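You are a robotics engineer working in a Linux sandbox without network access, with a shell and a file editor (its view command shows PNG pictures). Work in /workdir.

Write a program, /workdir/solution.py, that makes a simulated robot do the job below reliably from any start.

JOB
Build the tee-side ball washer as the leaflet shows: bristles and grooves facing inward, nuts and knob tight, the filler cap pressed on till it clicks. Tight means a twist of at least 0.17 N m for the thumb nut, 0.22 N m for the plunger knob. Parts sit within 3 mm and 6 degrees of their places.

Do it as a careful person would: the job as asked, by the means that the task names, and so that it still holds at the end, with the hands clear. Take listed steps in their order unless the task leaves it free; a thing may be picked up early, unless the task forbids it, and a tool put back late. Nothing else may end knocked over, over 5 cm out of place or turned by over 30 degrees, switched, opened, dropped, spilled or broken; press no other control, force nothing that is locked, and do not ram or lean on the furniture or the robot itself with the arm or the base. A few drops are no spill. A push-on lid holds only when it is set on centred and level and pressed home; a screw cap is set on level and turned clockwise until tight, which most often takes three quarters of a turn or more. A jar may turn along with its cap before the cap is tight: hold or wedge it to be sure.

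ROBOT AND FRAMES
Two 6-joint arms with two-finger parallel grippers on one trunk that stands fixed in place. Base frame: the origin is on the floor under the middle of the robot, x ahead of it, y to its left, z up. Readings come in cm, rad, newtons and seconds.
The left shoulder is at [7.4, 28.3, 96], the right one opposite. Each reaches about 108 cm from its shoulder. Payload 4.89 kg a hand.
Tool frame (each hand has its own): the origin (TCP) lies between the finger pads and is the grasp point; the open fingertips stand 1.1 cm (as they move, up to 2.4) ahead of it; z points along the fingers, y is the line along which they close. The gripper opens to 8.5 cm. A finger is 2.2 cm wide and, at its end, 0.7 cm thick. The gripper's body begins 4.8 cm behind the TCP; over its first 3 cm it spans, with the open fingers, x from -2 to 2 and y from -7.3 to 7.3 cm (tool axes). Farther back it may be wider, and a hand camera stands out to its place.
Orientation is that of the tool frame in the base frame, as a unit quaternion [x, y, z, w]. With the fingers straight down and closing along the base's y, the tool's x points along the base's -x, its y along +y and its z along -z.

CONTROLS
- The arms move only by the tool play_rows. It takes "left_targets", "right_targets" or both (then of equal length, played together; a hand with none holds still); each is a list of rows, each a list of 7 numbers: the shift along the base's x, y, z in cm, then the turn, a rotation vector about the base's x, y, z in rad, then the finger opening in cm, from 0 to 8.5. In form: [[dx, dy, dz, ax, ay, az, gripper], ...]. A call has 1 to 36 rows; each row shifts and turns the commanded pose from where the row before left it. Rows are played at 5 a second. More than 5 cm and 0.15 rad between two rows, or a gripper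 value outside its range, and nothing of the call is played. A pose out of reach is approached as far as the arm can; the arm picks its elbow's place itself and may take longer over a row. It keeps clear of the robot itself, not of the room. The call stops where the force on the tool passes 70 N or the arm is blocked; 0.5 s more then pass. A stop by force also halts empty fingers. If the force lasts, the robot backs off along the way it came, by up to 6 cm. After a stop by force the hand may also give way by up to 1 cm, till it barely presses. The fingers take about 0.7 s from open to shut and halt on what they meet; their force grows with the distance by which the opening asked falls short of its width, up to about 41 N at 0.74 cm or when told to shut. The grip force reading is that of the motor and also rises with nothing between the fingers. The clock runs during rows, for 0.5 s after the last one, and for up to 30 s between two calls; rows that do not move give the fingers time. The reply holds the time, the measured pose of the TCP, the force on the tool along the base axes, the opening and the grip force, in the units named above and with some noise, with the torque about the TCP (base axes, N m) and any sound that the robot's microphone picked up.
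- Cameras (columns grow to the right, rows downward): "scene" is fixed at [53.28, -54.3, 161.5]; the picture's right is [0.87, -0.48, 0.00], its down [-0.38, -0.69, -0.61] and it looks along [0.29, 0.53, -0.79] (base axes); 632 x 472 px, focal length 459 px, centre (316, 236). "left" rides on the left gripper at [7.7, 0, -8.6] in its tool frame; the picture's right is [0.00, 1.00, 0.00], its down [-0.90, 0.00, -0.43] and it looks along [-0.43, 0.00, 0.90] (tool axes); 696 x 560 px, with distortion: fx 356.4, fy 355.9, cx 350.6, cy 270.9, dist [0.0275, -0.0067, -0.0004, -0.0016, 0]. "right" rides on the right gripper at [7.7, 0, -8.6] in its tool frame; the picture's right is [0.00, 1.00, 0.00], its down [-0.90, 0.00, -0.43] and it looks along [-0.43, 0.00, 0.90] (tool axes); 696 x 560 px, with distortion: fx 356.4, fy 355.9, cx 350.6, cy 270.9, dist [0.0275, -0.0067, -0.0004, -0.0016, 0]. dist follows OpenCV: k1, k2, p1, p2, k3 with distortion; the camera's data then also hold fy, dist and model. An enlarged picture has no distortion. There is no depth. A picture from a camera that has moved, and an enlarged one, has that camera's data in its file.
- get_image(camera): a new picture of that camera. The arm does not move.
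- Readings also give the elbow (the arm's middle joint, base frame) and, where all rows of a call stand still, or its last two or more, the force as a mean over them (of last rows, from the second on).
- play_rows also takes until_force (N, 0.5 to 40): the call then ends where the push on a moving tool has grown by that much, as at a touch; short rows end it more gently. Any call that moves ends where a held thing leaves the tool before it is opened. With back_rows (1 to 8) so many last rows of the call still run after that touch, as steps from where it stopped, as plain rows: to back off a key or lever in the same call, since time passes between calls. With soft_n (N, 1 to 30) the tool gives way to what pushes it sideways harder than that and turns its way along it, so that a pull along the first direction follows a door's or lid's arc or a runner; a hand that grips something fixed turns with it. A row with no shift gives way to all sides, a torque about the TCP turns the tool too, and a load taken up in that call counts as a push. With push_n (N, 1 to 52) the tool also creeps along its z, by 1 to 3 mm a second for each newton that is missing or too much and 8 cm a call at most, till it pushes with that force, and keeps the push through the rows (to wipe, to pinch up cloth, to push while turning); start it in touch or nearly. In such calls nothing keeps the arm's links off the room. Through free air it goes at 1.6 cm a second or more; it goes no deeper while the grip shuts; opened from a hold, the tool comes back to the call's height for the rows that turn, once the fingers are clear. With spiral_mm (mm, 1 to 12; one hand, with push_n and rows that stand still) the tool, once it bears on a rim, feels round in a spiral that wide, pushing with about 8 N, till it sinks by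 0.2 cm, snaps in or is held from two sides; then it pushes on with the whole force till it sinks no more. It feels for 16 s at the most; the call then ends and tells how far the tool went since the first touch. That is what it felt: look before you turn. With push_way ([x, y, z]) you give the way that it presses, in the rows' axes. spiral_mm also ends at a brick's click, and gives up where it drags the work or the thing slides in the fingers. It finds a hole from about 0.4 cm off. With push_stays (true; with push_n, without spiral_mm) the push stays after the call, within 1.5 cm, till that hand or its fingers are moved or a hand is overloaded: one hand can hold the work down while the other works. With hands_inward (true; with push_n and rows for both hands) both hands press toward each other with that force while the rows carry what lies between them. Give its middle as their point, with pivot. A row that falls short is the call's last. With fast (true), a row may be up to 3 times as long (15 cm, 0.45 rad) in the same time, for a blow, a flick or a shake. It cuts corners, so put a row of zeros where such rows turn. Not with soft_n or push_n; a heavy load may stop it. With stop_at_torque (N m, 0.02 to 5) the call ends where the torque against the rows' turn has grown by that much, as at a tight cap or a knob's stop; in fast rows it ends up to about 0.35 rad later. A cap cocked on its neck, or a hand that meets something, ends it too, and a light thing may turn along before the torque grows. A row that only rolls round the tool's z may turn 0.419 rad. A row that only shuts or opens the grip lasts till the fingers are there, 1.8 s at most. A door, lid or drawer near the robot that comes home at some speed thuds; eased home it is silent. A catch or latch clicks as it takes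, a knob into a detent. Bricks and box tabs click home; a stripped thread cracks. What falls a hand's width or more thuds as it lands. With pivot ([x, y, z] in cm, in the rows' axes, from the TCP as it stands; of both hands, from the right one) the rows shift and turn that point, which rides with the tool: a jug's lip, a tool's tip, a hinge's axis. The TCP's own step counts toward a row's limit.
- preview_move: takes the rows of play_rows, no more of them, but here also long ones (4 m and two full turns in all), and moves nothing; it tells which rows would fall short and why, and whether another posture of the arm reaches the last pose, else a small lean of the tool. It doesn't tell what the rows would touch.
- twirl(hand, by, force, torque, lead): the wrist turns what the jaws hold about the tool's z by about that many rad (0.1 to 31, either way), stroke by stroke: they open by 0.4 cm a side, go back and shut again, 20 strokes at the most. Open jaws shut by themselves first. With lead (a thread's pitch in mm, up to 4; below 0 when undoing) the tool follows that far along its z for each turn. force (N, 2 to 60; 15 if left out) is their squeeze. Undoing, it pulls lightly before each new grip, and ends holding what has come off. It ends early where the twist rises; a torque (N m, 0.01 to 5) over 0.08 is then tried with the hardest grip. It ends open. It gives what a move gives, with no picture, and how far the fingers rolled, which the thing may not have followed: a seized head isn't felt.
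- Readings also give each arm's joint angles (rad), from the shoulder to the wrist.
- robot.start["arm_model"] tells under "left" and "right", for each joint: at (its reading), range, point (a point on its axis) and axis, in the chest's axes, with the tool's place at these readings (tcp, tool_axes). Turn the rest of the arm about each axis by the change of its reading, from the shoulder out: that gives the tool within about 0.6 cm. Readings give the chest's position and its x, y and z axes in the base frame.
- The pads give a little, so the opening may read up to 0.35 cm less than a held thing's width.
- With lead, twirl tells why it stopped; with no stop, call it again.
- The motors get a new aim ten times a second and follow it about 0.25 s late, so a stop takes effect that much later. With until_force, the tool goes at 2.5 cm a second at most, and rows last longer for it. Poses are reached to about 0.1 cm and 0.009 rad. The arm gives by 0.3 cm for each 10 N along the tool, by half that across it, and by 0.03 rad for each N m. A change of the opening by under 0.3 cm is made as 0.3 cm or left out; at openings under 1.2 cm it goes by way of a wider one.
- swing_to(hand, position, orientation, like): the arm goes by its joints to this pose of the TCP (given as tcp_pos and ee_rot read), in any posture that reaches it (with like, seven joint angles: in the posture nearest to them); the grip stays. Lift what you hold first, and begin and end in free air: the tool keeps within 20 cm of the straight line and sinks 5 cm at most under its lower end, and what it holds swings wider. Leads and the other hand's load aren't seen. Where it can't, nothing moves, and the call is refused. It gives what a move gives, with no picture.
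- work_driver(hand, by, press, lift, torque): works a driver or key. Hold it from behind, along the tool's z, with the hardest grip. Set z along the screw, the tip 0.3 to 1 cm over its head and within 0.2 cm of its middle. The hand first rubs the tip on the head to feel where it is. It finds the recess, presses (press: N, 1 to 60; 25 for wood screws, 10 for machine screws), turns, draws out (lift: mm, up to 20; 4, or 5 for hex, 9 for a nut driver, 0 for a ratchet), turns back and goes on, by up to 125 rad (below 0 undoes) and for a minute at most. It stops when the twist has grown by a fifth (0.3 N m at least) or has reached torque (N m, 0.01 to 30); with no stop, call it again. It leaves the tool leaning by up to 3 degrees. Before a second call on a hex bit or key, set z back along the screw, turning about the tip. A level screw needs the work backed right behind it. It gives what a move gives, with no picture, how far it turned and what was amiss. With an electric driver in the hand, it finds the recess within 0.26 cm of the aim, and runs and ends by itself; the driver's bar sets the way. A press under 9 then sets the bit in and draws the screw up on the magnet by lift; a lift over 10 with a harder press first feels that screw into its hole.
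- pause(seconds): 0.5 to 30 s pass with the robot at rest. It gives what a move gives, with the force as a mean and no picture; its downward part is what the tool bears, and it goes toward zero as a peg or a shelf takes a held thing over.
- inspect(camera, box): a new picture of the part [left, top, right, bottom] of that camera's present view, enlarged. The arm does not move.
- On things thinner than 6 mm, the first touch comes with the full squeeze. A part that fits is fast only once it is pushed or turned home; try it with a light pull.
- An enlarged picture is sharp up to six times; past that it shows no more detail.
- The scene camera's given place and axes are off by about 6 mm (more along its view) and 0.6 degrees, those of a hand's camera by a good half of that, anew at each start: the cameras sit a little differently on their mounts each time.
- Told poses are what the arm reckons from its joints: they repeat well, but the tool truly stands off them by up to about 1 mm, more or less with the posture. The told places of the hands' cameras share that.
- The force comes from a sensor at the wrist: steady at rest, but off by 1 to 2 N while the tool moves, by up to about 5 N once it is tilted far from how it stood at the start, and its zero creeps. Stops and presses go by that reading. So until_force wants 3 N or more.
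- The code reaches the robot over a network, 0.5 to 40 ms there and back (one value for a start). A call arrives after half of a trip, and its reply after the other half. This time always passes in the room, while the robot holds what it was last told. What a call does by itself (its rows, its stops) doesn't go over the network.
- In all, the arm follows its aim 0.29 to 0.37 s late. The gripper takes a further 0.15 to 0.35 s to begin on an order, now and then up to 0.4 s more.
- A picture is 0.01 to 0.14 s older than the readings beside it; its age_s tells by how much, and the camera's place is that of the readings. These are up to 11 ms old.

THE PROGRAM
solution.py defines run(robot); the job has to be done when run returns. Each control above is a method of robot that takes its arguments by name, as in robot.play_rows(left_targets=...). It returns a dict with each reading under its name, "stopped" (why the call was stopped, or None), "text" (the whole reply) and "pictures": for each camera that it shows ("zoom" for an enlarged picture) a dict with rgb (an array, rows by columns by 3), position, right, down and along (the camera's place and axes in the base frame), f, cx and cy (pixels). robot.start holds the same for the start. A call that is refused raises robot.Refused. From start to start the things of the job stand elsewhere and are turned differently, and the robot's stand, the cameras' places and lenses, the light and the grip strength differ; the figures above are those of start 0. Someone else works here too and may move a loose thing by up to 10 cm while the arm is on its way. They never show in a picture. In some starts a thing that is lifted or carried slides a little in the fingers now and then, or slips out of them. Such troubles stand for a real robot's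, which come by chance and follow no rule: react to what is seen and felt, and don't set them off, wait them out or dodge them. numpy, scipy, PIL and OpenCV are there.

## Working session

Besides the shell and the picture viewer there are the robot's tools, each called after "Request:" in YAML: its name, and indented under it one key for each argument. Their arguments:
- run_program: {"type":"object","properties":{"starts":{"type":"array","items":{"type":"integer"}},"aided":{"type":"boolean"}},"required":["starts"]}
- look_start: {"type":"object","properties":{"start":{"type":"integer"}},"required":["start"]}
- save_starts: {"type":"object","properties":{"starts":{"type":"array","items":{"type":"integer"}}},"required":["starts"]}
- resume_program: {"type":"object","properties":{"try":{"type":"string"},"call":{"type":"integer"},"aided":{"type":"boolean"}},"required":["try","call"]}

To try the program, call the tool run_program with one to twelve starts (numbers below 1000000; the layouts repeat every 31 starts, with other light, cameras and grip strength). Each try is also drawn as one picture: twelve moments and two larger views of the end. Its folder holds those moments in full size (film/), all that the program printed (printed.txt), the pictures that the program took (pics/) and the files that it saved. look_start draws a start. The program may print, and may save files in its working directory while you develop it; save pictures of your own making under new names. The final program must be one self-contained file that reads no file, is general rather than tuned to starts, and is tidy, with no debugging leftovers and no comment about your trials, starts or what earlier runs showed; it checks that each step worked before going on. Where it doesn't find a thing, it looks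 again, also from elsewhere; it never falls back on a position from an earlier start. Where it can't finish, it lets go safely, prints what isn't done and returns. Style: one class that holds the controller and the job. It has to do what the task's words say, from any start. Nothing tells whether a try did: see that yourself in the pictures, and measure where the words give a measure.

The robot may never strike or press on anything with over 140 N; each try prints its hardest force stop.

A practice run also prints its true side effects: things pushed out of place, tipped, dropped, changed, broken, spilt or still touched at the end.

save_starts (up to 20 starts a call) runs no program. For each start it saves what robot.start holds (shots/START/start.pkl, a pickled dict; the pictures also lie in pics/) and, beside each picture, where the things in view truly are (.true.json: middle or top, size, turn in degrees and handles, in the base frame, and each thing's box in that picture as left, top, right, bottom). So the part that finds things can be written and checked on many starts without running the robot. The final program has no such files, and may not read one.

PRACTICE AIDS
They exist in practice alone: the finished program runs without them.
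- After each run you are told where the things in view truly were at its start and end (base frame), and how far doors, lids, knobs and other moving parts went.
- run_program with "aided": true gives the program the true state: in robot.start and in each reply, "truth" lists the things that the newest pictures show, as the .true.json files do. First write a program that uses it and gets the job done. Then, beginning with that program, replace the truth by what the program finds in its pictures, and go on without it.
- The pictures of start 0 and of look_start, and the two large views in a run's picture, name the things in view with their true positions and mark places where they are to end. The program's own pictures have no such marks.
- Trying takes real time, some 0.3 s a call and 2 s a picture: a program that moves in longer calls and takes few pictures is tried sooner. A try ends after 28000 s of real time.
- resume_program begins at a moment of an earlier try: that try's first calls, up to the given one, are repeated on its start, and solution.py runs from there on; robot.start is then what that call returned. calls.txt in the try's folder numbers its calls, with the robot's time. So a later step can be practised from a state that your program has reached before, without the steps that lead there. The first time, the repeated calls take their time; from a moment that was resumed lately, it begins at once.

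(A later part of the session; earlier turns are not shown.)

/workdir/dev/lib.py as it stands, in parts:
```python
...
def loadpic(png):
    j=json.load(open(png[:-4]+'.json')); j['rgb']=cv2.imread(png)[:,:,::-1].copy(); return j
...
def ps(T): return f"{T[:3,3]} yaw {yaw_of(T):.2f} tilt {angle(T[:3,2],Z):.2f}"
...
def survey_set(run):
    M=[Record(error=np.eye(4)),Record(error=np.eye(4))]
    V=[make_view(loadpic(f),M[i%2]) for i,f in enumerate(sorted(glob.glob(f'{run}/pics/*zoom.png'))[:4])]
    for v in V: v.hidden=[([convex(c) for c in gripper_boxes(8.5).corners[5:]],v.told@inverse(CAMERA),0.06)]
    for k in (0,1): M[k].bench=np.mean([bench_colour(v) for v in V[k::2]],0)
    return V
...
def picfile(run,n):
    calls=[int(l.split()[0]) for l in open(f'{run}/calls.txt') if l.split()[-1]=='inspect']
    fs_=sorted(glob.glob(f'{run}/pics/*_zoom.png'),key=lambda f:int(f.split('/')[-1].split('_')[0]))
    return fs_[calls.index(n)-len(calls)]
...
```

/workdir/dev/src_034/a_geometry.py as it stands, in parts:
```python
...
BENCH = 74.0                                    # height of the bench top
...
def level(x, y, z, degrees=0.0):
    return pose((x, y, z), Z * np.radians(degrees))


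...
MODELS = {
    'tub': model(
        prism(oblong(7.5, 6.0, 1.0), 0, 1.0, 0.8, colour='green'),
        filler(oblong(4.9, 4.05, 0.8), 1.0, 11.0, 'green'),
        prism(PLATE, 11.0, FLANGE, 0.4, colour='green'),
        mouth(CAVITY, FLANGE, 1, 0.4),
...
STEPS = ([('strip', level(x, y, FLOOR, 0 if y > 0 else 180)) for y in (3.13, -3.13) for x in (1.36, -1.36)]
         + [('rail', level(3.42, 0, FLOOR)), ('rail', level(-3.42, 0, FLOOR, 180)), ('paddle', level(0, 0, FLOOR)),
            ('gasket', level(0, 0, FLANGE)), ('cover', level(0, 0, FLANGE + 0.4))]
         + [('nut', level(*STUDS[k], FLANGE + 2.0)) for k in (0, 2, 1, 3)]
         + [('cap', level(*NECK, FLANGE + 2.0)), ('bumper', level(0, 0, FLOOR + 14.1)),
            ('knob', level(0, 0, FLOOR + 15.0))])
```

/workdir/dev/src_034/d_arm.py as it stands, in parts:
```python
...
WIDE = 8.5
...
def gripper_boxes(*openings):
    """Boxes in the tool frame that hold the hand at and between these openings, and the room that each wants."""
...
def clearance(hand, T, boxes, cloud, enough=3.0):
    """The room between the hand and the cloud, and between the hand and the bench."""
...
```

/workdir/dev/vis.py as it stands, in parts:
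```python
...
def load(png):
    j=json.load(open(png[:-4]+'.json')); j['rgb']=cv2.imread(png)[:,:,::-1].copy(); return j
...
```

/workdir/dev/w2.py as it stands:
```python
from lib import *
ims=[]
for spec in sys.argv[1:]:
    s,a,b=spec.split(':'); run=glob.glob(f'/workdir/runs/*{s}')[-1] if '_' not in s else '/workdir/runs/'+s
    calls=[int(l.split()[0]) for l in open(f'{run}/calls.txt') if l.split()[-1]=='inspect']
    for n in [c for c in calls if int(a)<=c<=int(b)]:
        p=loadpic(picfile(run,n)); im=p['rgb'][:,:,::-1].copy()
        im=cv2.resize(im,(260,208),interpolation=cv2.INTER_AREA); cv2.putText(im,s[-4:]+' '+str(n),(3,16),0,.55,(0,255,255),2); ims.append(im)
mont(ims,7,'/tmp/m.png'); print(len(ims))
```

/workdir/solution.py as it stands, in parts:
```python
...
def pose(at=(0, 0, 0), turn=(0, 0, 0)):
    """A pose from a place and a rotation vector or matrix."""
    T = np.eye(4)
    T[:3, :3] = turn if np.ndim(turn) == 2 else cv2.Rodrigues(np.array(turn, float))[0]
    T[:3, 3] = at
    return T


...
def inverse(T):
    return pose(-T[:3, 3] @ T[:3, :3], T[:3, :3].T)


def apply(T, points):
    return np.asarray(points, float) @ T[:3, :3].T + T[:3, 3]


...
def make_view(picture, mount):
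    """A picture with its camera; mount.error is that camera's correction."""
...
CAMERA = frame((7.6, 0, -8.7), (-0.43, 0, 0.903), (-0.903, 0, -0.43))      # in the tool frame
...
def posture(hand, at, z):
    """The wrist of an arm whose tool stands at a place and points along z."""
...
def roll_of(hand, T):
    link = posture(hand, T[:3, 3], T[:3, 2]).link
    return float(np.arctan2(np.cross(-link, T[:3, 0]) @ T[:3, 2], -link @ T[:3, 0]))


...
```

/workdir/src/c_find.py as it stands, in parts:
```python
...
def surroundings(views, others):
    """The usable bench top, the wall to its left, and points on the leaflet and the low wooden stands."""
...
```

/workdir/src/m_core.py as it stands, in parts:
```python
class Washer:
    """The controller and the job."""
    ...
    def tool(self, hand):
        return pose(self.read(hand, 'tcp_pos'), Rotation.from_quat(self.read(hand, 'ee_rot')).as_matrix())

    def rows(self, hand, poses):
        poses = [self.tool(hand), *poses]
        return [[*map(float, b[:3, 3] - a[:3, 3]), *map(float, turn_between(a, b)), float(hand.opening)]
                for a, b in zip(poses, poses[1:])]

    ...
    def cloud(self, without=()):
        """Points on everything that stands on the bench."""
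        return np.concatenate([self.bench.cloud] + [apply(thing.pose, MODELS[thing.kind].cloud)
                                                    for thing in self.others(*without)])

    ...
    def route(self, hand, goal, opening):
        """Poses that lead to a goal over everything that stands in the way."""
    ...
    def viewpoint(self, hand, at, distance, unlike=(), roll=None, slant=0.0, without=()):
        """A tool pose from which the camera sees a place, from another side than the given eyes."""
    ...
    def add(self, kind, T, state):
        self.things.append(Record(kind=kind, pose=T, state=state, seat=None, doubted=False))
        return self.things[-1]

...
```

```bash
cd /workdir/dev && python w2.py 035_start1056:370:451 && cat > w8.py <<'E'
from lib import *
run='/workdir/runs/035_start1056'
calls=[int(l.split()[0]) for l in open(f'{run}/calls.txt') if l.split()[-1]=='inspect']
hand=Record(name='right',side=-1,base=np.array([7.4,-28.3,96.]),wall=68)
st=pickle.load(open('/workdir/shots/2/start.pkl','rb')) if glob.glob('/workdir/shots/2/start.pkl') else None
if st:
    chest=pose(st['chest position'],np.array(st['chest axes'],float).T); hand.base=apply(chest,st['arm_model']['right']['point'][0]); print(hand.base)
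    for k in st['arm_model']['right']: print(k,st['arm_model']['right'][k])
for n in [c for c in calls if c>=370]:
    v=make_view(loadpic(picfile(run,n)),None); T=v.told@inverse(CAMERA)
    arm=posture(hand,T[:3,3],T[:3,2])
    print(n,T[:3,3].round(1),'z',T[:3,2].round(2),'roll %.2f'%roll_of(hand,T),'stretch %.1f'%arm.stretch,'link',arm.link.round(2),'heel',arm.heel.round(1),'z.side %.2f'%(T[:3,2]@np.cross(Z,arm.ahead)))
E
python w8.py; sed -n 948,1150p ../solution.py
```

```text
16
[  5.973 -42.012  96.   ]
at [0.1604, 0.00035, 0.0, 1.727, 1.7277, 1.57027, 0.16127]
range [[-2.96706, 2.96706], [-1.65806, 1.95477], [0.0, 0.0], [0.03491, 2.86234], [-1.15192, 4.76475], [-2.96706, 2.96706], [-3.05433, 3.05433]]
point [[6.0, -42.0, 0.0], [3.8, -28.38, 0.0], [3.8, -28.38, 0.0], [5.91, -41.31, 42.5], [44.13, -35.13, 36.39], [42.1, -22.59, 36.39], [51.98, -20.99, 26.39]]
axis [[0.0, 0.0, 1.0], [-0.1596, 0.9872, 0.0], [0.0, 0.0, 0.0], [-0.1596, 0.9872, 0.0], [0.1596, -0.9872, 0.0], [-0.9872, -0.1596, -0.0002], [0.0002, 0.0005, -1.0]]
slides [False, False, False, False, False, False, False]
tcp [51.98, -20.98, 12.19]
tool_axes [[-1.0, 0.0009, -0.0002], [0.0009, 1.0, 0.0005], [0.0002, 0.0005, -1.0]]
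370 [70.7 -3.7 92.5] z [ 0.  0. -1.] roll 0.61 stretch 67.2 link [0.94 0.35 0.  ] heel [ 61.2  -7.3 116.7] z.side 0.00
373 [ 70.4 -37.7  84.9] z [ 0. -0. -1.] roll -0.33 stretch 54.8 link [ 0.99 -0.14  0.  ] heel [ 60.5 -36.3 109.1] z.side 0.00
375 [ 74.5 -41.3  83.8] z [-0.  0. -1.] roll 1.37 stretch 58.6 link [ 0.98 -0.19 -0.01] heel [ 64.8 -39.5 108. ] z.side 0.00
377 [ 67.5 -38.3  80.2] z [ 0.  0. -1.] roll -0.18 stretch 50.9 link [ 0.99 -0.16 -0.  ] heel [ 57.6 -36.8 104.4] z.side 0.00
381 [ 67.6 -38.3  79.1] z [ 0. -0. -1.] roll -0.18 stretch 50.7 link [ 0.99 -0.16  0.  ] heel [ 57.6 -36.6 103.3] z.side -0.00
383 [70.8  5.9 96. ] z [ 0.  0. -1.] roll -0.03 stretch 73.5 link [0.89 0.45 0.  ] heel [ 61.8   1.3 120.1] z.side 0.00
384 [70.8  5.8 96. ] z [ 0.  0. -1.] roll -0.03 stretch 73.4 link [0.89 0.45 0.  ] heel [ 61.8   1.2 120.1] z.side 0.00
393 [69.7  5.1 93.3] z [-0.    0.01 -1.  ] roll -0.04 stretch 71.4 link [0.89 0.45 0.  ] heel [ 60.8   0.5 117.5] z.side 0.01
398 [69.9  5.1 92.9] z [-0.01  0.   -1.  ] roll 2.38 stretch 71.7 link [ 0.89  0.45 -0.01] heel [ 61.3   0.5 117.3] z.side 0.01
403 [69.8  5.2 92.7] z [-0.01 -0.01 -1.  ] roll 1.67 stretch 71.8 link [ 0.89  0.45 -0.02] heel [ 61.2   0.9 117. ] z.side -0.00
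409 [69.7  5.2 92.6] z [ 0.01  0.   -1.  ] roll 0.27 stretch 71.2 link [0.89 0.45 0.  ] heel [ 60.7   0.7 116.7] z.side -0.00
411 [ 92.7 -37.6  84.3] z [-0. -0. -1.] roll 0.62 stretch 76.8 link [ 0.99 -0.1  -0.  ] heel [ 82.7 -36.5 108.5] z.side -0.00
413 [ 93.3 -32.8  85.5] z [ 0. -0. -1.] roll 2.07 stretch 77.9 link [ 1.   -0.05  0.  ] heel [ 83.2 -32.3 109.6] z.side -0.00
416 [ 95.  -30.7  80.8] z [ 0.  0. -1.] roll -2.90 stretch 79.3 link [ 1.   -0.02  0.  ] heel [ 85.  -30.5 105. ] z.side 0.00
420 [ 94.8 -30.5  80. ] z [-0.  0. -1.] roll -2.91 stretch 79.0 link [ 1.   -0.02 -0.  ] heel [ 84.8 -30.4 104.2] z.side 0.00
422 [ 67.3 -13.   79.1] z [ 0.64 -0.63 -0.45] roll -2.07 stretch 54.3 link [0.77 0.48 0.42] heel [44.2 -2.6 85.8] z.side -0.87
# ---------------------------------------------------------------- grasps

def grasps(kind, T):
    """Tool poses that take a thing from above or aslant, each with its grip and a cost."""
    part, R = PARTS[kind], T[:3, :3]
    for hold in part.grips:
        at, tip = apply(T, hold.at), fingertip(hold.width)
        across = [R @ hold.across]
        if part.round:
            first = unit(np.cross(Z, R[:, 2])) if 3 < angle(R[:, 2], Z) < 177 else R[:, 1]
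            across = [pose(turn=R[:, 2] * a)[:3, :3] @ first for a in np.radians(np.arange(0, 180, 15))]
        for y in across:
            if abs(y[2]) > 0.5:
                continue
            down = unit(y * y[2] - Z)
            square = [z for z in (R[:, 2], -R[:, 2]) if z[2] < -0.5 and abs(z @ y) < 0.1]
            slants = [pose(turn=y * a)[:3, :3] @ down for a in np.radians(np.arange(-64, 65, 8))]
            for z in square + [z for z in slants if all(angle(z, other) > 4 for other in square)]:
                G = frame(at, z, y)
                slope, steep = G[2, 0], -z[2]
                height = at[2] - BENCH - 0.07 - abs(y[2]) * (hold.width / 2 + 1.4)
                asides = [0.0]
                if abs(slope) > 0.2:
                    asides.append(np.sign(slope) * max(0.0, 1.1 - min(height, 1.0) / (abs(slope) + steep)))
                for aside in set(asides):
                    deepest = min(hold.depth, (height - 1.1 * abs(slope) + aside * slope) / steep)
                    for depth in (deepest, deepest - 0.1, deepest - 0.25, deepest - 0.45):
                        if depth < min(0.3 * hold.depth, 0.18):
                            break
                        tool = shifted(G, z * (depth - tip) + G[:3, 0] * aside)
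                        cost = hold.cost + angle(z, -Z) / 20 + 2 * (1 - depth / hold.depth) + 0.5 * abs(aside)
                        for half_turn in (0, 180):
                            yield Record(tool=tool @ level(0, 0, 0, half_turn), hold=hold, cost=cost, aside=aside)


def forms(kind, T, step=15):
    """The poses that count as the same as T."""
    part, middle = PARTS[kind], MODELS[kind].middle
    if part.round:
        return [T @ level(0, 0, 0, degrees) for degrees in range(0, 360, step)]
    return [T] + [T @ turned(np.eye(4), turn, middle) for turn in part.alike]


def gripped(kind, T, hold):
    """A thing's pose in the tool frame once the pads have centred and squared it."""
    at, across = apply(T, hold.at), T[:3, :3] @ hold.across
    if PARTS[kind].round:
        across = unit(Y - T[:3, 2] * T[1, 2])
    return shifted(turned(T, swing(across, Y * np.sign(across[1])), at), -Y * at[1])


def set_down_attitudes(kind, T, across):
    """The attitudes in which a held thing can be set down, each with a cost: upright is best."""
    part, axis = PARTS[kind], T[:3, 2]
    ups = [(Z, 0.0)] + [(-Z, 0.0 if any(abs(turn[2]) < 0.1 for turn in part.alike) else 14.0)]
    if part.round:
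        sideways, rise = T[:3, :3].T @ unit(np.cross(across, axis)), part.rests[1][2, 2]
        ups += [(side * sideways * np.sqrt(1 - rise ** 2) + Z * rise, 6.0 if axis[2] < -0.5 else 12.0)
                for side in (1, -1)]
    elif part.lean > 50:
        ups = [(up, cost + 3.0) for up, cost in ups if not cost] + [(Y, 12.0), (-Y, 12.0)]
    for up, cost in ups:
        yield turned(T, swing(T[:3, :3] @ up, Z), T[:3, 3]), cost


def handy(hand, kind, rest, cloud):
    """Whether a thing that is to lie on its side could be taken again, aslant from its top end."""
    if abs(rest[2, 2]) > 0.5:
        return True
    top = unit(rest[:3, 2] * (1, 1, 0))
    G = frame(apply(rest, PARTS[kind].grips[0].at) + 2 * (top + Z), -Z - 1.15 * top, np.cross(Z, top))
    return any(reaches(hand, T, 4.0) and clearance(hand, T, gripper_boxes(4.5), cloud)[0] > 0.8
               for T in (G, G @ level(0, 0, 0, 180)))


def jaw_room(hand, T, width, cloud, margins=(2.0, 1.2, 0.7)):
    """The best opening for fingers that stand around a thing, and what the lack of room costs; None if too tight."""
    best = None
    for margin in margins:
        opening = min(WIDE, width + margin)
        room, over_bench = clearance(hand, T, gripper_boxes(opening), cloud, 1.0)
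        cost = 6 * max(0.0, 0.5 - room) + 0.4 * (margins[0] - margin)
        if room > 0.1 and over_bench > 0.04 and (best is None or cost < best.cost):
            best = Record(opening=opening, cost=cost)
        if room > 0.5:
            break
    return best


def way_in(hand, G, width, rise, cloud, rest):
    """The opening with which a hand can come to a grasp and lift from it, and its cost; None if it can't."""
    behind = [shifted(G, -back * G[:3, 2]) for back in (5, 2.5, 9)]
    lifted = shifted(G, Z * rise)
    if not all(reaches(hand, T, 0.4) for T in (G, lifted, behind[0])):
        return None
    jaws = jaw_room(hand, G, width, cloud)
    if jaws and all(clearance(hand, T, gripper_boxes(opening), rest, 1.0)[0] > 0.1
                    for T, opening in [(lifted, width)] + [(T, jaws.opening) for T in behind]):
        return jaws
    return None


def picks(hands, thing, cloud, rest, failed, further_cost):
    """The best way to take a thing, unlike those that failed; further_cost plans what follows, within a budget."""
    best, rise = None, 5.0 if thing.state == 'racked' else 2.5
    options = list(grasps(thing.kind, thing.pose))
    for grasp in options:
        grasp.cost += 2.0 * sum(np.linalg.norm((T - grasp.tool)[:3, 3]) < 1.0 and (T * grasp.tool)[:3, :3].sum() > 2.85
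                                for T in failed)
    for grasp in sorted(options, key=lambda grasp: grasp.cost):
        if best and grasp.cost > best.cost - 0.3:
            break
        G = grasp.tool
        for hand in hands:
            jaws = way_in(hand, G, grasp.hold.width, rise, cloud, rest)
            if jaws:
                in_hand = gripped(thing.kind, inverse(G) @ thing.pose, grasp.hold)
                cost = grasp.cost + 0.15 * abs(roll_of(hand, G)) + jaws.cost
                further = further_cost(hand, in_hand, grasp, best.cost - 0.1 - cost if best else 99)
                if further and (best is None or cost + further.cost < best.cost):
                    best = Record(hand=hand, tool=G, hold=grasp.hold, opening=jaws.opening, rise=rise,
                                  cost=cost + further.cost)
    return best


def dragging(hands, thing, cloud, area):
    """The best way to draw a thing into the open with the shut fingers pressed on it."""
    shape, boxes = MODELS[thing.kind], gripper_boxes(0)
    own, middle = apply(thing.pose, shape.cloud), apply(thing.pose, shape.middle)
    at = own[np.argmax(own[:, 2] - np.linalg.norm((own - middle)[:, :2], axis=1))]
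    high = cloud[cloud[:, 2] > own[:, 2].min() + 0.3]

    def room(shift):
        return box_distance(apply(inverse(shifted(thing.pose, shift)), high), shape.middle, shape.half)

    tools = []
    for lean in np.radians((0, 15, 30, 45)):
        for heading in range(0, 360, 30):
            for roll in range(0, 360, 90) if lean else (0,):
                R = level(0, 0, 0, heading) @ pose(turn=Y * (np.pi - lean)) @ level(0, 0, 0, roll)
                edge = np.r_[-np.sign(R[2, :2].round(2)) * (1.1, 0.7), fingertip(0)]
                tools.append(shifted(R, at - apply(R, edge)))
    ways = [level(0, 0, 0, heading)[:3, 0] * length for heading in range(0, 360, 20) for length in (4, 8)]
    least = min(room(0), 0.8) - 0.15
    for way in sorted(ways, key=lambda way: 0.03 * (middle + way)[0] - min(room(way), 7)):
        if area[tuple(place_cell(middle + way))] and all(room(way * s) > least for s in np.linspace(0.1, 1, 10)):
            for G in tools:
                poses = [shifted(G, way * s) for s in (0, 0.5, 1)] + [shifted(G, -4 * G[:3, 2])]
                for hand in hands:
                    if all(reaches(hand, T, 0.4) and min(clearance(hand, T, boxes, cloud)) > 0.25 for T in poses):
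                        return Record(hand=hand, tool=G, way=way)
    return None


def placing(hand, kind, in_hand, hold, seat, cloud, budget=99, slack=4):
    """The best way to put a held part on its seat: the part's pose, and the height at which to let go."""
    part, best = PARTS[kind], None
    above = BENCH + part.entry - seat[2, 3] + 2.5
    for form in forms(kind, seat):
        P = form @ inverse(in_hand)
        lean = angle(P[:3, 2], -Z)
        if lean > part.lean + slack:
            continue
        cost = lean / 12 + 0.3 * abs(roll_of(hand, P))
        if cost > budget or not reaches(hand, shifted(P, Z * above), 0.2):
            continue
        for height in np.arange(0, part.drop + 0.01, 0.25):
            jaws = jaw_room(hand, shifted(P, Z * height), hold.width, cloud, (0.7,))
            if jaws and cost + jaws.cost + height < budget:
                budget = cost + jaws.cost + height
                best = Record(seat=form, height=height, cost=budget)
            if cost + height > budget - 0.25:
                break
    return best


def parking(hand, kind, in_hand, hold, T, spots, cloud, budget=99):
    """The best way to set a held thing, now at T, down on one of the spots."""
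    best = None
    for attitude, attitude_cost in set_down_attitudes(kind, T, (T @ inverse(in_hand))[:3, 1]):
        P = resting(kind, attitude, hand.base) @ inverse(in_hand)
        lift = max(0.0, 0.08 - clearance(hand, P, gripper_boxes(hold.width), cloud[:0])[1])
        if P[2, 2] > -0.35 or lift > 1.0:
            continue
        rests = [resting(kind, level(0, 0, 0, degrees) @ attitude, np.zeros(2)) for degrees in range(0, 360, 30)]
        for spot, spot_cost in spots:
            far = np.linalg.norm(spot - hand.base[:2])
            least = attitude_cost + spot_cost + 10 * lift + 0.15 * max(0.0, far - 72) * (attitude_cost > 0)
            if least > budget - 0.2 or far > 89 + 20 * np.hypot(*P[:2, 2]):
                continue
            for rest in (shifted(rest, (*spot, 0)) for rest in rests):
                tool = shifted(rest, Z * lift) @ inverse(in_hand)
                cost = least + 0.2 * abs(roll_of(hand, tool))
                if cost < budget - 0.05 and reaches(hand, shifted(tool, Z * 5), 1.0) and handy(hand, kind, rest, cloud):
                    rooms = (jaw_room(hand, shifted(tool, Z * h), hold.width, cloud, (1.2,)) for h in (0, 5, 10))
                    if all(jaws and jaws.cost < 0.5 for jaws in rooms):
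                        best, budget = Record(rest=rest, lift=lift, cost=cost), cost
    return best


def footprint(T, to, margin):
    """The part of the bench that the tub sweeps when it is drawn to a place, with a margin at that end."""
    start, end = (apply(T, ring(oblong(7.5 + m, 6.0 + m, 1.0 + m), 0))[:, :2] for m in (0.6, margin))
```

View /tmp/m.png

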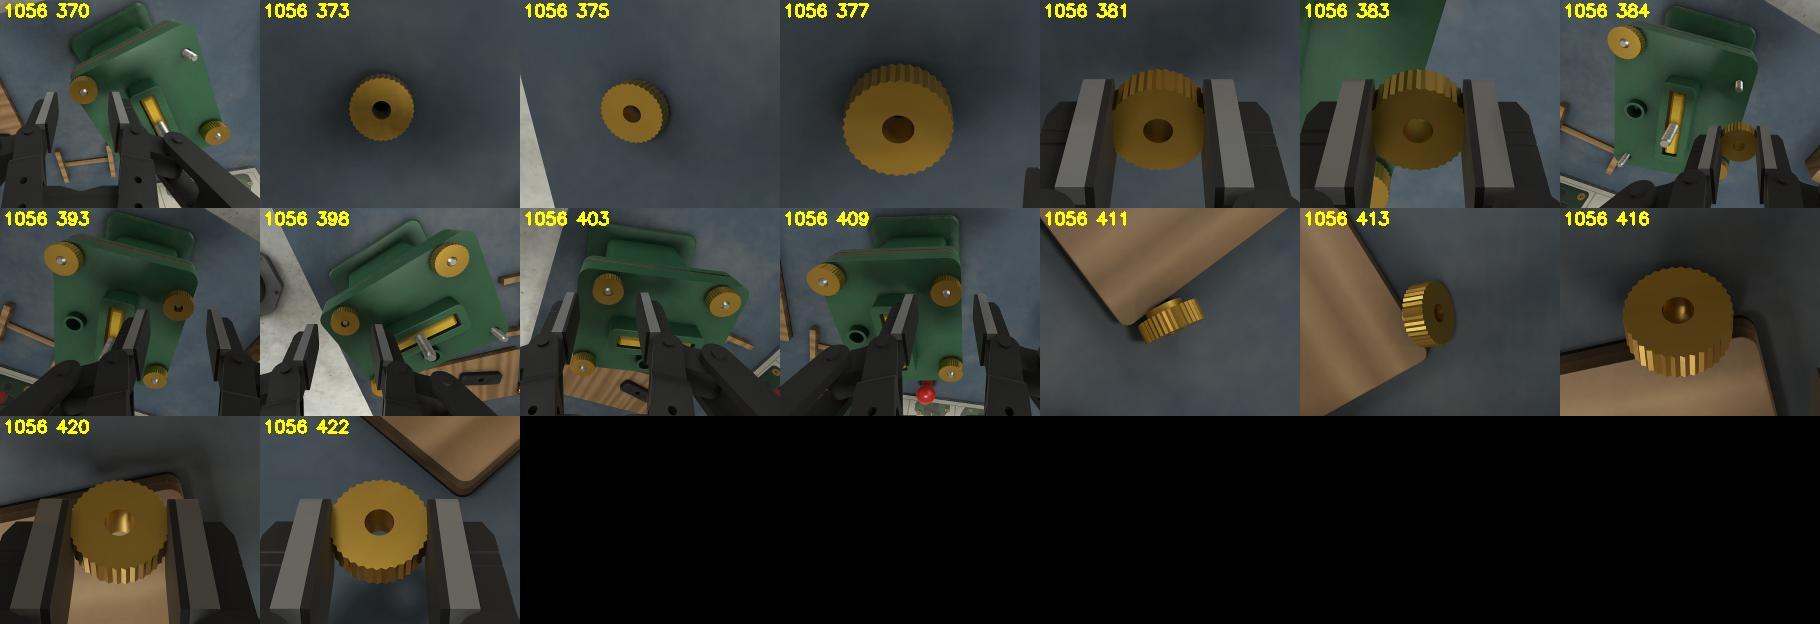

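```bash
cd /workdir && cp solution.py dev/solution_035.py && cat > solution.py <<'E'
def run(robot):
    print(robot.start['text'])
    for k in ('right_tcp_pos','right_ee_rot','right_joint angles','right_elbow','left_tcp_pos','left_joint angles'): print(k,robot.start[k])
E
```

```text
(no output)
```

Request:
resume_program:
  try: "035_start1056"
  call: 425

```text
start 1056: the program ran to its end; ended at 1326 s after 0 calls; force stops 0; side effects: none; picture: runs/036_start1056/film.png
truly, at the start (base frame, cm): washer tub middle [88.1, 13.6, 81.5], turned 15.0 degrees; brush strip middle [79.0, 43.6, 80.4], turned -91.0 degrees; brush strip middle [78.9, 38.6, 80.4], turned -91.0 degrees; brush strip middle [78.8, 33.6, 80.4], turned -91.0 degrees; brush strip middle [78.7, 28.6, 80.4], turned -91.0 degrees; guide rail middle [71.4, 44.7, 80.4], turned -91.0 degrees; guide rail middle [71.3, 40.2, 80.4], turned -91.0 degrees; ball paddle middle [71.1, 31.2, 82.8], turned -91.0 degrees; lid gasket middle [95.7, -9.8, 75.4], turned -95.0 degrees; washer cover middle [74.8, -7.3, 75.6], turned -139.0 degrees; splash bumper middle [86.8, -23.9, 75.4], turned 164.0 degrees; thumb nut middle [73.4, 19.2, 74.5], turned 52.0 degrees; thumb nut middle [67.6, -38.4, 74.5], turned 29.0 degrees; thumb nut middle [71.0, -26.3, 75.5], turned 141.0 degrees; thumb nut middle [94.8, -30.5, 75.1], turned -127.0 degrees; plunger knob middle [101.7, 7.1, 76.0], turned 12.0 degrees
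truly, at the end (base frame, cm): washer tub middle [75.1, 1.9, 81.5], turned 14.0 degrees; brush strip middle [74.4, -0.6, 81.2], turned -166.0 degrees; brush strip middle [77.0, 0.0, 81.2], turned -166.0 degrees; brush strip middle [73.2, 3.9, 81.2], turned 14.0 degrees; brush strip middle [75.8, 4.5, 81.2], turned 14.0 degrees; guide rail middle [71.7, 1.2, 81.2], turned -166.0 degrees; guide rail middle [78.3, 2.8, 81.2], turned 14.0 degrees; ball paddle middle [75.0, 2.0, 83.6], turned 14.0 degrees; lid gasket middle [75.1, 1.9, 86.0], turned 14.0 degrees; washer cover middle [75.1, 2.0, 87.8], turned 14.0 degrees; splash bumper middle [86.8, -23.9, 75.4], turned 164.0 degrees; thumb nut middle [70.6, -3.5, 88.3], turned 7.0 degrees; thumb nut middle [69.7, 5.1, 88.3], turned 32.0 degrees; thumb nut middle [78.3, 7.2, 88.3], turned 157.0 degrees; thumb nut middle [68.8, -14.5, 74.5], turned -174.0 degrees; plunger knob middle [101.7, 7.1, 76.0], turned 12.0 degrees
clock: 1325.8
left_tcp_pos: [45.94, 46.97, 108.03]
left_ee_rot: [-0.321, 0.947, 0.001, 0.001]
left_force: [0.5, 0.3, 0.6]
left_ft_torque: [-0.05, 0.06, 0.01]
left_opening: 3.76
left_grip_force: 0.0
left_joint angles: [-0.463, -0.262, 0.0, 1.957, 1.696, 1.573, 0.192]
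left_elbow: [-3.49, 36.49, 137.11]
right_tcp_pos: [64.81, -10.42, 77.94]
right_ee_rot: [0.787, -0.323, 0.486, 0.2]
right_force: [-0.5, 1.6, -0.2]
right_ft_torque: [-0.16, -0.16, -0.17]
right_opening: 3.44
right_grip_force: 0.0
right_joint angles: [0.611, 0.965, 0.0, 1.698, 3.007, 2.646, -1.958]
right_elbow: [34.2, -21.4, 120.18]
right joints allow a turn about the tool's z of: [4.887, -1.047]
chest position: [0.0, 0.0, 96.0]
chest axes: [[1.0, 0.0, 0.0], [0.0, 1.0, 0.0], [0.0, 0.0, 1.0]]
right_tcp_pos [64.81, -10.42, 77.94]
right_ee_rot [0.787, -0.323, 0.486, 0.2]
right_joint angles [0.611, 0.965, 0.0, 1.698, 3.007, 2.646, -1.958]
right_elbow [34.2, -21.4, 120.18]
left_tcp_pos [45.94, 46.97, 108.03]
left_joint angles [-0.463, -0.262, 0.0, 1.957, 1.696, 1.573, 0.192]
```

Request:
resume_program:
  try: "035_start1056"
  call: 426

```text
start 1056: the program ran to its end; ended at 1330 s after 0 calls; force stops 1, the hardest at 758 N; side effects: pressed on teewasher bench with the arm or base; picture: runs/037_start1056/film.png
truly, at the start (base frame, cm): washer tub middle [88.1, 13.6, 81.5], turned 15.0 degrees; brush strip middle [79.0, 43.6, 80.4], turned -91.0 degrees; brush strip middle [78.9, 38.6, 80.4], turned -91.0 degrees; brush strip middle [78.8, 33.6, 80.4], turned -91.0 degrees; brush strip middle [78.7, 28.6, 80.4], turned -91.0 degrees; guide rail middle [71.4, 44.7, 80.4], turned -91.0 degrees; guide rail middle [71.3, 40.2, 80.4], turned -91.0 degrees; ball paddle middle [71.1, 31.2, 82.8], turned -91.0 degrees; lid gasket middle [95.7, -9.8, 75.4], turned -95.0 degrees; washer cover middle [74.8, -7.3, 75.6], turned -139.0 degrees; splash bumper middle [86.8, -23.9, 75.4], turned 164.0 degrees; thumb nut middle [73.4, 19.2, 74.5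], turned 52.0 degrees; thumb nut middle [67.6, -38.4, 74.5], turned 29.0 degrees; thumb nut middle [71.0, -26.3, 75.5], turned 141.0 degrees; thumb nut middle [94.8, -30.5, 75.1], turned -127.0 degrees; plunger knob middle [101.7, 7.1, 76.0], turned 12.0 degrees
truly, at the end (base frame, cm): washer tub middle [77.4, 2.5, 81.5], turned 17.0 degrees; ball paddle middle [77.4, 2.5, 83.6], turned 17.0 degrees; lid gasket middle [77.5, 2.5, 86.0], turned 17.0 degrees; washer cover middle [77.4, 2.6, 87.8], turned 17.0 degrees; splash bumper middle [86.8, -23.9, 75.4], turned 164.0 degrees; thumb nut middle [73.2, -3.2, 88.3], turned 10.0 degrees; thumb nut middle [71.9, 5.4, 88.3], turned 36.0 degrees; thumb nut middle [80.3, 8.0, 88.3], turned 160.0 degrees; thumb nut middle [68.8, -14.5, 74.5], turned -174.0 degrees; plunger knob middle [101.7, 7.1, 76.0], turned 12.0 degrees; filler cap middle [84.3, -41.1, 74.6], turned 171.0 degrees; parts board middle [81.7, -25.3, 74.5], turned -91.0 degrees; gasket rest middle [95.7, -9.8, 74.6], turned -95.0 degrees; brush block middle [75.2, 36.2, 76.0], turned -91.0 degrees
clock: 1330.1
left_tcp_pos: [45.65, 46.91, 108.17]
left_ee_rot: [-0.32, 0.947, 0.001, 0.003]
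left_force: [-0.4, 0.0, -0.3]
left_ft_torque: [0.0, -0.06, 0.02]
left_opening: 3.76
left_grip_force: 0.0
left_joint angles: [-0.461, -0.26, 0.0, 1.957, 1.696, 1.573, 0.192]
left_elbow: [-3.49, 36.49, 137.11]
right_tcp_pos: [68.62, -3.46, 75.35]
right_ee_rot: [0.751, -0.322, 0.544, 0.188]
right_force: [44.7, 3.9, 29.6]
right_ft_torque: [1.75, -1.4, 1.8]
right_opening: 7.8
right_grip_force: 0.0
right_joint angles: [0.674, 1.176, 0.0, 1.395, 2.981, 2.763, -1.939]
right_elbow: [36.2, -17.0, 112.28]
right joints allow a turn about the tool's z of: [2.443, -1.047]
chest position: [-0.26, -0.03, 96.01]
chest axes: [[1.0, 0.0001, 0.0031], [-0.0001, 1.0, 0.0003], [-0.0031, -0.0003, 1.0]]
stops so far: 1, the hardest at 758 N
stopped in row 6 (right hand): the force on the tool passed its limit at 758 N (the readings are from after the stop); the commanded pose is now the measured one
right_tcp_pos [68.62, -3.46, 75.35]
right_ee_rot [0.751, -0.322, 0.544, 0.188]
right_joint angles [0.674, 1.176, 0.0, 1.395, 2.981, 2.763, -1.939]
right_elbow [36.2, -17.0, 112.28]
left_tcp_pos [45.65, 46.91, 108.17]
left_joint angles [-0.461, -0.26, 0.0, 1.957, 1.696, 1.573, 0.192]
```

```bash
cd /workdir/dev && cat > w9.py <<'E'
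from lib import *
st=pickle.load(open('/workdir/shots/2/start.pkl','rb'))
class R: start=st; Refused=KeyError
w=Washer(R); w.reading=dict(st)
w.reading.update(right_tcp_pos=[64.81,-10.42,77.94],right_ee_rot=[0.787,-0.323,0.486,0.2],right_opening=3.44,left_tcp_pos=[45.94,46.97,108.03],left_ee_rot=[-0.321,0.947,0.001,0.001])
h=w.right; h.opening=3.48
w.tub=w.add('tub',level(75.1,1.9,BENCH,14),'standing'); w.block=w.add('block',level(75.2,36.2,BENCH,-91),'standing')
for kind,seat in STEPS[:12]: w.add(kind,w.tub.pose@seat,'fitted')
nut=w.add('nut',level(68.8,-14.5,BENCH),'loose')
run_='/workdir/runs/035_start1056'
w.bench=surroundings(survey_set(run_),[])
if __name__=='__main__':
    at=apply(nut.pose,MODELS['nut'].middle); r=MODELS['nut'].radius+2.5
    goal=w.viewpoint(h,at,17+0.7*r,[],without=[nut]); print('goal',ps(goal),roll_of(h,goal))
    way=w.route(h,goal,WIDE)
    for T,row in zip([w.tool(h)]+way,[[0]*7]+w.rows(h,way)):
        arm=posture(h,T[:3,3],T[:3,2])
        print(T[:3,3].round(1),'z',T[:3,2].round(2),'roll %.2f'%roll_of(h,T),'str %.1f'%arm.stretch,'heel',arm.heel.round(1),'wrist',arm.wrist.round(1),'zs %.2f'%(T[:3,2]@np.cross(Z,arm.ahead)),np.round(row,2),np.round(clearance(h,T,gripper_boxes(3.5,8.5),w.cloud()),1))
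E
python w9.py
```

```text
goal [ 68.671 -11.666  84.901] yaw -87.40 tilt 180.00 -1.3589201885719449
[ 64.8 -10.4  77.9] z [ 0.64 -0.63 -0.45] roll -1.96 str 54.1 heel [41.7 -0.6 85.4] wrist [49.4  4.8 88.8] zs -0.88 [0 0 0 0 0 0 0] [1.8 1.9]
[63.5 -9.2 78.8] z [ 0.64 -0.63 -0.45] roll -1.90 str 53.8 heel [40.5  0.3 86.8] wrist [48.2  6.1 89.7] zs -0.88 [-1.27  1.26  0.9   0.   -0.   -0.    3.48] [2.5 2.8]
[62.3 -7.9 79.7] z [ 0.64 -0.63 -0.45] roll -1.84 str 53.5 heel [39.3  1.3 88.2] wrist [46.9  7.3 90.6] zs -0.89 [-1.27  1.26  0.9  -0.    0.    0.    3.48] [3.  3.7]
[62.3 -7.9 81.7] z [ 0.64 -0.63 -0.45] roll -1.84 str 53.3 heel [39.3  1.3 90.2] wrist [46.9  7.3 92.6] zs -0.89 [ 0.    0.    2.    0.   -0.    0.    3.48] [2.  5.7]
[62.3 -7.9 85.7] z [ 0.64 -0.63 -0.45] roll -1.84 str 53.0 heel [39.3  1.3 94.2] wrist [46.9  7.3 96.6] zs -0.89 [ 0.    0.    4.    0.   -0.    0.    3.48] [1.8 9.7]
[62.3 -7.9 89.7] z [ 0.64 -0.63 -0.45] roll -1.84 str 53.0 heel [39.3  1.3 98.2] wrist [ 46.9   7.3 100.6] zs -0.89 [ 0.    0.    4.    0.   -0.    0.    3.48] [ 2.4 13.7]
[62.3 -7.9 91.7] z [ 0.64 -0.63 -0.45] roll -1.84 str 53.1 heel [ 39.3   1.3 100.2] wrist [ 46.9   7.3 102.6] zs -0.89 [ 0.    0.    2.   -0.    0.   -0.    3.48] [ 2.9 15.7]
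[62.6 -8.1 91.7] z [ 0.62 -0.61 -0.49] roll -1.82 str 53.2 heel [ 39.9   0.8 101.3] wrist [ 47.6   6.7 103.6] zs -0.86 [ 0.29 -0.17  0.    0.05  0.02 -0.01  3.48] [ 2.7 15.5]
[63.1 -8.4 91.7] z [ 0.58 -0.57 -0.58] roll -1.78 str 53.5 heel [ 41.2  -0.2 103.4] wrist [ 49.1   5.5 105.7] zs -0.81 [ 0.58 -0.34  0.    0.1   0.04 -0.03  3.48] [ 2.4 15.2]
[63.7 -8.8 91.7] z [ 0.54 -0.53 -0.66] roll -1.73 str 53.9 heel [ 42.6  -1.3 105.4] wrist [ 50.7   4.1 107.6] zs -0.74 [ 0.58 -0.34  0.    0.1   0.04 -0.04  3.48] [ 2.2 14.9]
[64.3 -9.1 91.7] z [ 0.49 -0.48 -0.73] roll -1.69 str 54.4 heel [ 44.2  -2.6 107.2] wrist [ 52.5   2.6 109.4] zs -0.67 [ 0.58 -0.34  0.    0.1   0.04 -0.04  3.48] [ 2.3 14.6]
[64.9 -9.4 91.7] z [ 0.43 -0.43 -0.79] roll -1.64 str 55.1 heel [ 45.9  -3.9 108.9] wrist [ 54.4   0.9 110.9] zs -0.59 [ 0.58 -0.34  0.    0.1   0.04 -0.05  3.48] [ 2.4 14.4]
[65.5 -9.8 91.7] z [ 0.37 -0.37 -0.85] roll -1.60 str 55.8 heel [ 47.7  -5.4 110.4] wrist [ 56.4  -0.8 112.3] zs -0.50 [ 0.58 -0.34  0.    0.1   0.04 -0.06  3.48] [ 2.8 14.4]
[ 66.1 -10.1  91.7] z [ 0.31 -0.31 -0.9 ] roll -1.56 str 56.7 heel [ 49.6  -6.9 111.8] wrist [ 58.5  -2.7 113.5] zs -0.41 [ 0.58 -0.34  0.    0.09  0.05 -0.06  3.48] [ 3.  14.3]
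[ 66.6 -10.5  91.7] z [ 0.25 -0.24 -0.94] roll -1.51 str 57.6 heel [ 51.6  -8.4 113. ] wrist [ 60.7  -4.6 114.4] zs -0.32 [ 0.58 -0.34  0.    0.09  0.05 -0.07  3.48] [ 3.  14.4]
[ 67.2 -10.8  91.7] z [ 0.18 -0.18 -0.97] roll -1.47 str 58.6 heel [ 53.6 -10.  114.1] wrist [ 62.9  -6.6 115.2] zs -0.23 [ 0.58 -0.34  0.    0.09  0.06 -0.07  3.48] [ 3.  14.6]
[ 67.8 -11.2  91.7] z [ 0.11 -0.11 -0.99] roll -1.42 str 59.8 heel [ 55.7 -11.7 115. ] wrist [ 65.2  -8.6 115.7] zs -0.13 [ 0.58 -0.34  0.    0.08  0.06 -0.07  3.48] [ 3.  14.9]
[ 68.4 -11.5  91.7] z [ 0.04 -0.04 -1.  ] roll -1.38 str 61.0 heel [ 57.9 -13.4 115.7] wrist [ 67.5 -10.6 115.9] zs -0.04 [ 0.58 -0.34  0.    0.08  0.07 -0.08  3.48] [ 3.  15.2]
[ 68.7 -11.7  91.7] z [ 0.  0. -1.] roll -1.36 str 61.7 heel [ 59.  -14.2 115.9] wrist [ 68.7 -11.7 115.9] zs 0.00 [ 0.29 -0.17  0.    0.04  0.04 -0.04  3.48] [ 3.  15.4]
[ 68.7 -11.7  90. ] z [ 0.  0. -1.] roll -1.36 str 61.1 heel [ 59.  -14.2 114.2] wrist [ 68.7 -11.7 114.2] zs 0.00 [ 0.    0.   -1.71  0.    0.    0.    3.48] [ 3.  13.7]
[ 68.7 -11.7  86.6] z [ 0.  0. -1.] roll -1.36 str 60.2 heel [ 59.  -14.2 110.8] wrist [ 68.7 -11.7 110.8] zs 0.00 [ 0.    0.   -3.41  0.    0.    0.    3.48] [ 3.  10.3]
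[ 68.7 -11.7  84.9] z [ 0.  0. -1.] roll -1.36 str 59.8 heel [ 59.  -14.2 109.1] wrist [ 68.7 -11.7 109.1] zs 0.00 [ 0.    0.   -1.71  0.    0.    0.    3.48] [3.  8.6]
```

```bash
cd /workdir && ls runs/036_start1056/film runs/037_start1056/film; python - <<'E'
import cv2,numpy as np
a=cv2.imread('/workdir/runs/036_start1056/film.png'); b=cv2.imread('/workdir/runs/037_start1056/film.png')
print(a.shape,b.shape)
cv2.imwrite('/tmp/m.png',np.vstack([a[-400:],b[-400:]]))
E
```

```text
runs/036_start1056/film:
00_0s.png
01_38s.png
02_74s.png
03_129s.png
04_173s.png
05_262s.png
06_333s.png
07_461s.png
08_583s.png
09_942s.png
10_1161s.png
11_1326s.png

runs/037_start1056/film:
00_1324s.png
01_1324s.png
02_1324s.png
03_1324s.png
04_1324s.png
05_1324s.png
06_1330s.png
07_1330s.png
08_1330s.png
09_1330s.png
10_1330s.png
11_1330s.png
(1000, 1280, 3) (1000, 1280, 3)
```

View /tmp/m.png

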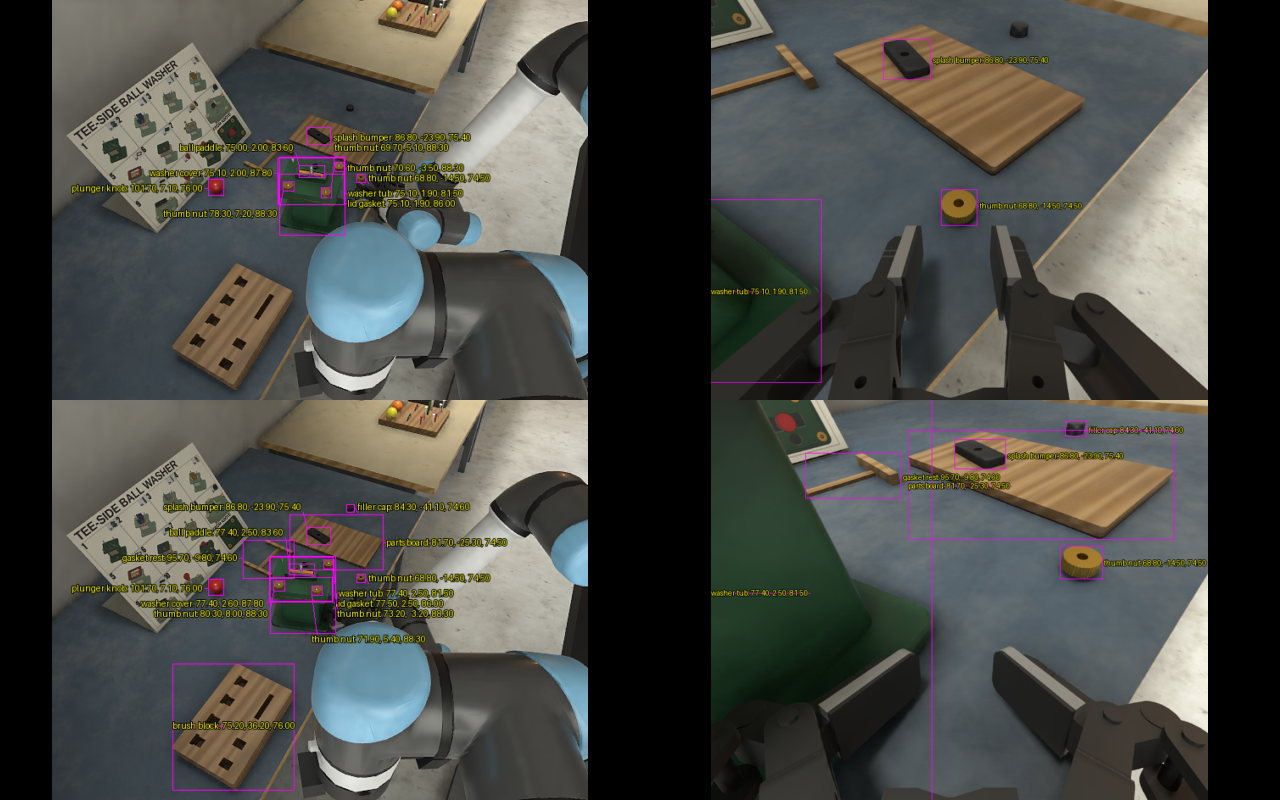

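```bash
cd /workdir/dev && cat > w10.py <<'E'
from w9 import *
at=apply(nut.pose,MODELS['nut'].middle); r=MODELS['nut'].radius+2.5
goal=w.viewpoint(h,at,17+0.7*r,[],without=[nut]); way=w.route(h,goal,WIDE); h.opening=8.5
rows=np.round(w.rows(h,way+[goal]),4).tolist()
open('/workdir/solution.py','w').write(f'''ROWS={rows}
def show(r): print(r['clock'],r['right_tcp_pos'],r['right_ee_rot'],r['right_joint angles'],r['right_force'],r['stopped'],[l for l in r['text'].split(chr(10)) if not l.startswith(('left','right_','clock','chest'))])
def run(robot):
    show(robot.start)
    print(robot.preview_move(right_targets=ROWS)['text'])
    for row in ROWS[:9]:
        r=robot.play_rows(right_targets=[row]); show(r)
        if r['stopped']: break
''')
E
python w10.py
```

```text
(no output)
```

Request:
resume_program:
  try: "035_start1056"
  call: 425

```text
start 1056: the program ran to its end; ended at 1329 s after 2 calls; force stops 1, the hardest at 545 N; side effects: pressed on teewasher bench with the arm or base; picture: runs/038_start1056/film.png
truly, at the start (base frame, cm): washer tub middle [88.1, 13.6, 81.5], turned 15.0 degrees; brush strip middle [79.0, 43.6, 80.4], turned -91.0 degrees; brush strip middle [78.9, 38.6, 80.4], turned -91.0 degrees; brush strip middle [78.8, 33.6, 80.4], turned -91.0 degrees; brush strip middle [78.7, 28.6, 80.4], turned -91.0 degrees; guide rail middle [71.4, 44.7, 80.4], turned -91.0 degrees; guide rail middle [71.3, 40.2, 80.4], turned -91.0 degrees; ball paddle middle [71.1, 31.2, 82.8], turned -91.0 degrees; lid gasket middle [95.7, -9.8, 75.4], turned -95.0 degrees; washer cover middle [74.8, -7.3, 75.6], turned -139.0 degrees; splash bumper middle [86.8, -23.9, 75.4], turned 164.0 degrees; thumb nut middle [73.4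, 19.2, 74.5], turned 52.0 degrees; thumb nut middle [67.6, -38.4, 74.5], turned 29.0 degrees; thumb nut middle [71.0, -26.3, 75.5], turned 141.0 degrees; thumb nut middle [94.8, -30.5, 75.1], turned -127.0 degrees; plunger knob middle [101.7, 7.1, 76.0], turned 12.0 degrees
truly, at the end (base frame, cm): washer tub middle [76.4, 2.3, 81.5], turned 11.0 degrees; ball paddle middle [76.5, 2.4, 83.6], turned 10.0 degrees; lid gasket middle [76.5, 2.3, 86.0], turned 10.0 degrees; washer cover middle [76.4, 2.4, 87.8], turned 11.0 degrees; splash bumper middle [86.8, -23.9, 75.4], turned 164.0 degrees; thumb nut middle [71.6, -2.9, 88.3], turned 3.0 degrees; thumb nut middle [71.3, 5.8, 88.3], turned 29.0 degrees; thumb nut middle [80.0, 7.4, 88.3], turned 153.0 degrees; thumb nut middle [68.8, -14.5, 74.5], turned -174.0 degrees; plunger knob middle [101.7, 7.1, 76.0], turned 12.0 degrees; filler cap middle [84.3, -41.1, 74.6], turned 171.0 degrees; parts board middle [81.7, -25.3, 74.5], turned -91.0 degrees; gasket rest middle [95.7, -9.8, 74.6], turned -95.0 degrees; brush block middle [75.2, 36.2, 76.0], turned -91.0 degrees
1325.8 [64.81, -10.42, 77.94] [0.787, -0.323, 0.486, 0.2] [0.611, 0.965, 0.0, 1.698, 3.007, 2.646, -1.958] [-0.5, 1.6, -0.2] None ["right joints allow a turn about the tool's z of: [4.887, -1.047]"]
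every row is in reach
1328.6 [67.64, -4.92, 75.49] [0.668, -0.32, 0.63, 0.233] [0.686, 1.358, 0.0, 1.246, 3.29, 3.011, -2.171] [22.6, -161.9, 363.3] stopped in row 1 (right hand): the force on the tool passed its limit at 545 N (the readings are from after the stop); the commanded pose is now the measured one ["right joints allow a turn about the tool's z of: [0.0, 0.0]", 'stops so far: 1, the hardest at 545 N', 'stopped in row 1 (right hand): the force on the tool passed its limit at 545 N (the readings are from after the stop); the commanded pose is now the measured one']
```

```bash
cd /workdir && cat > solution.py <<'E'
def show(t,r): print(t,r['clock'],r['right_tcp_pos'],r['right_ee_rot'],r['right_joint angles'],r['right_force'],r['stopped'],[l for l in r['text'].split(chr(10)) if l.startswith('right j')])
def run(robot):
    show('start',robot.start)
    for t,row in (('still',[0,0,0,0,0,0,3.48]),('open',[0,0,0,0,0,0,8.5]),('shut',[0,0,0,0,0,0,3.48]),('up',[0,0,1,0,0,0,3.48]),('up',[0,0,3,0,0,0,3.48]),('up',[0,0,4,0,0,0,3.48]),('up',[0,0,4,0,0,0,3.48]),('up',[0,0,4,0,0,0,3.48]),('up',[0,0,4,0,0,0,3.48]),('up',[0,0,4,0,0,0,3.48]),('up',[0,0,4,0,0,0,3.48]),
        *[('back',[-.32,.315,.225,0,0,0,3.48])]*12):
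        r=robot.play_rows(right_targets=[row]); show(t,r)
        if r['stopped']: break
E
```

```text
(no output)
```

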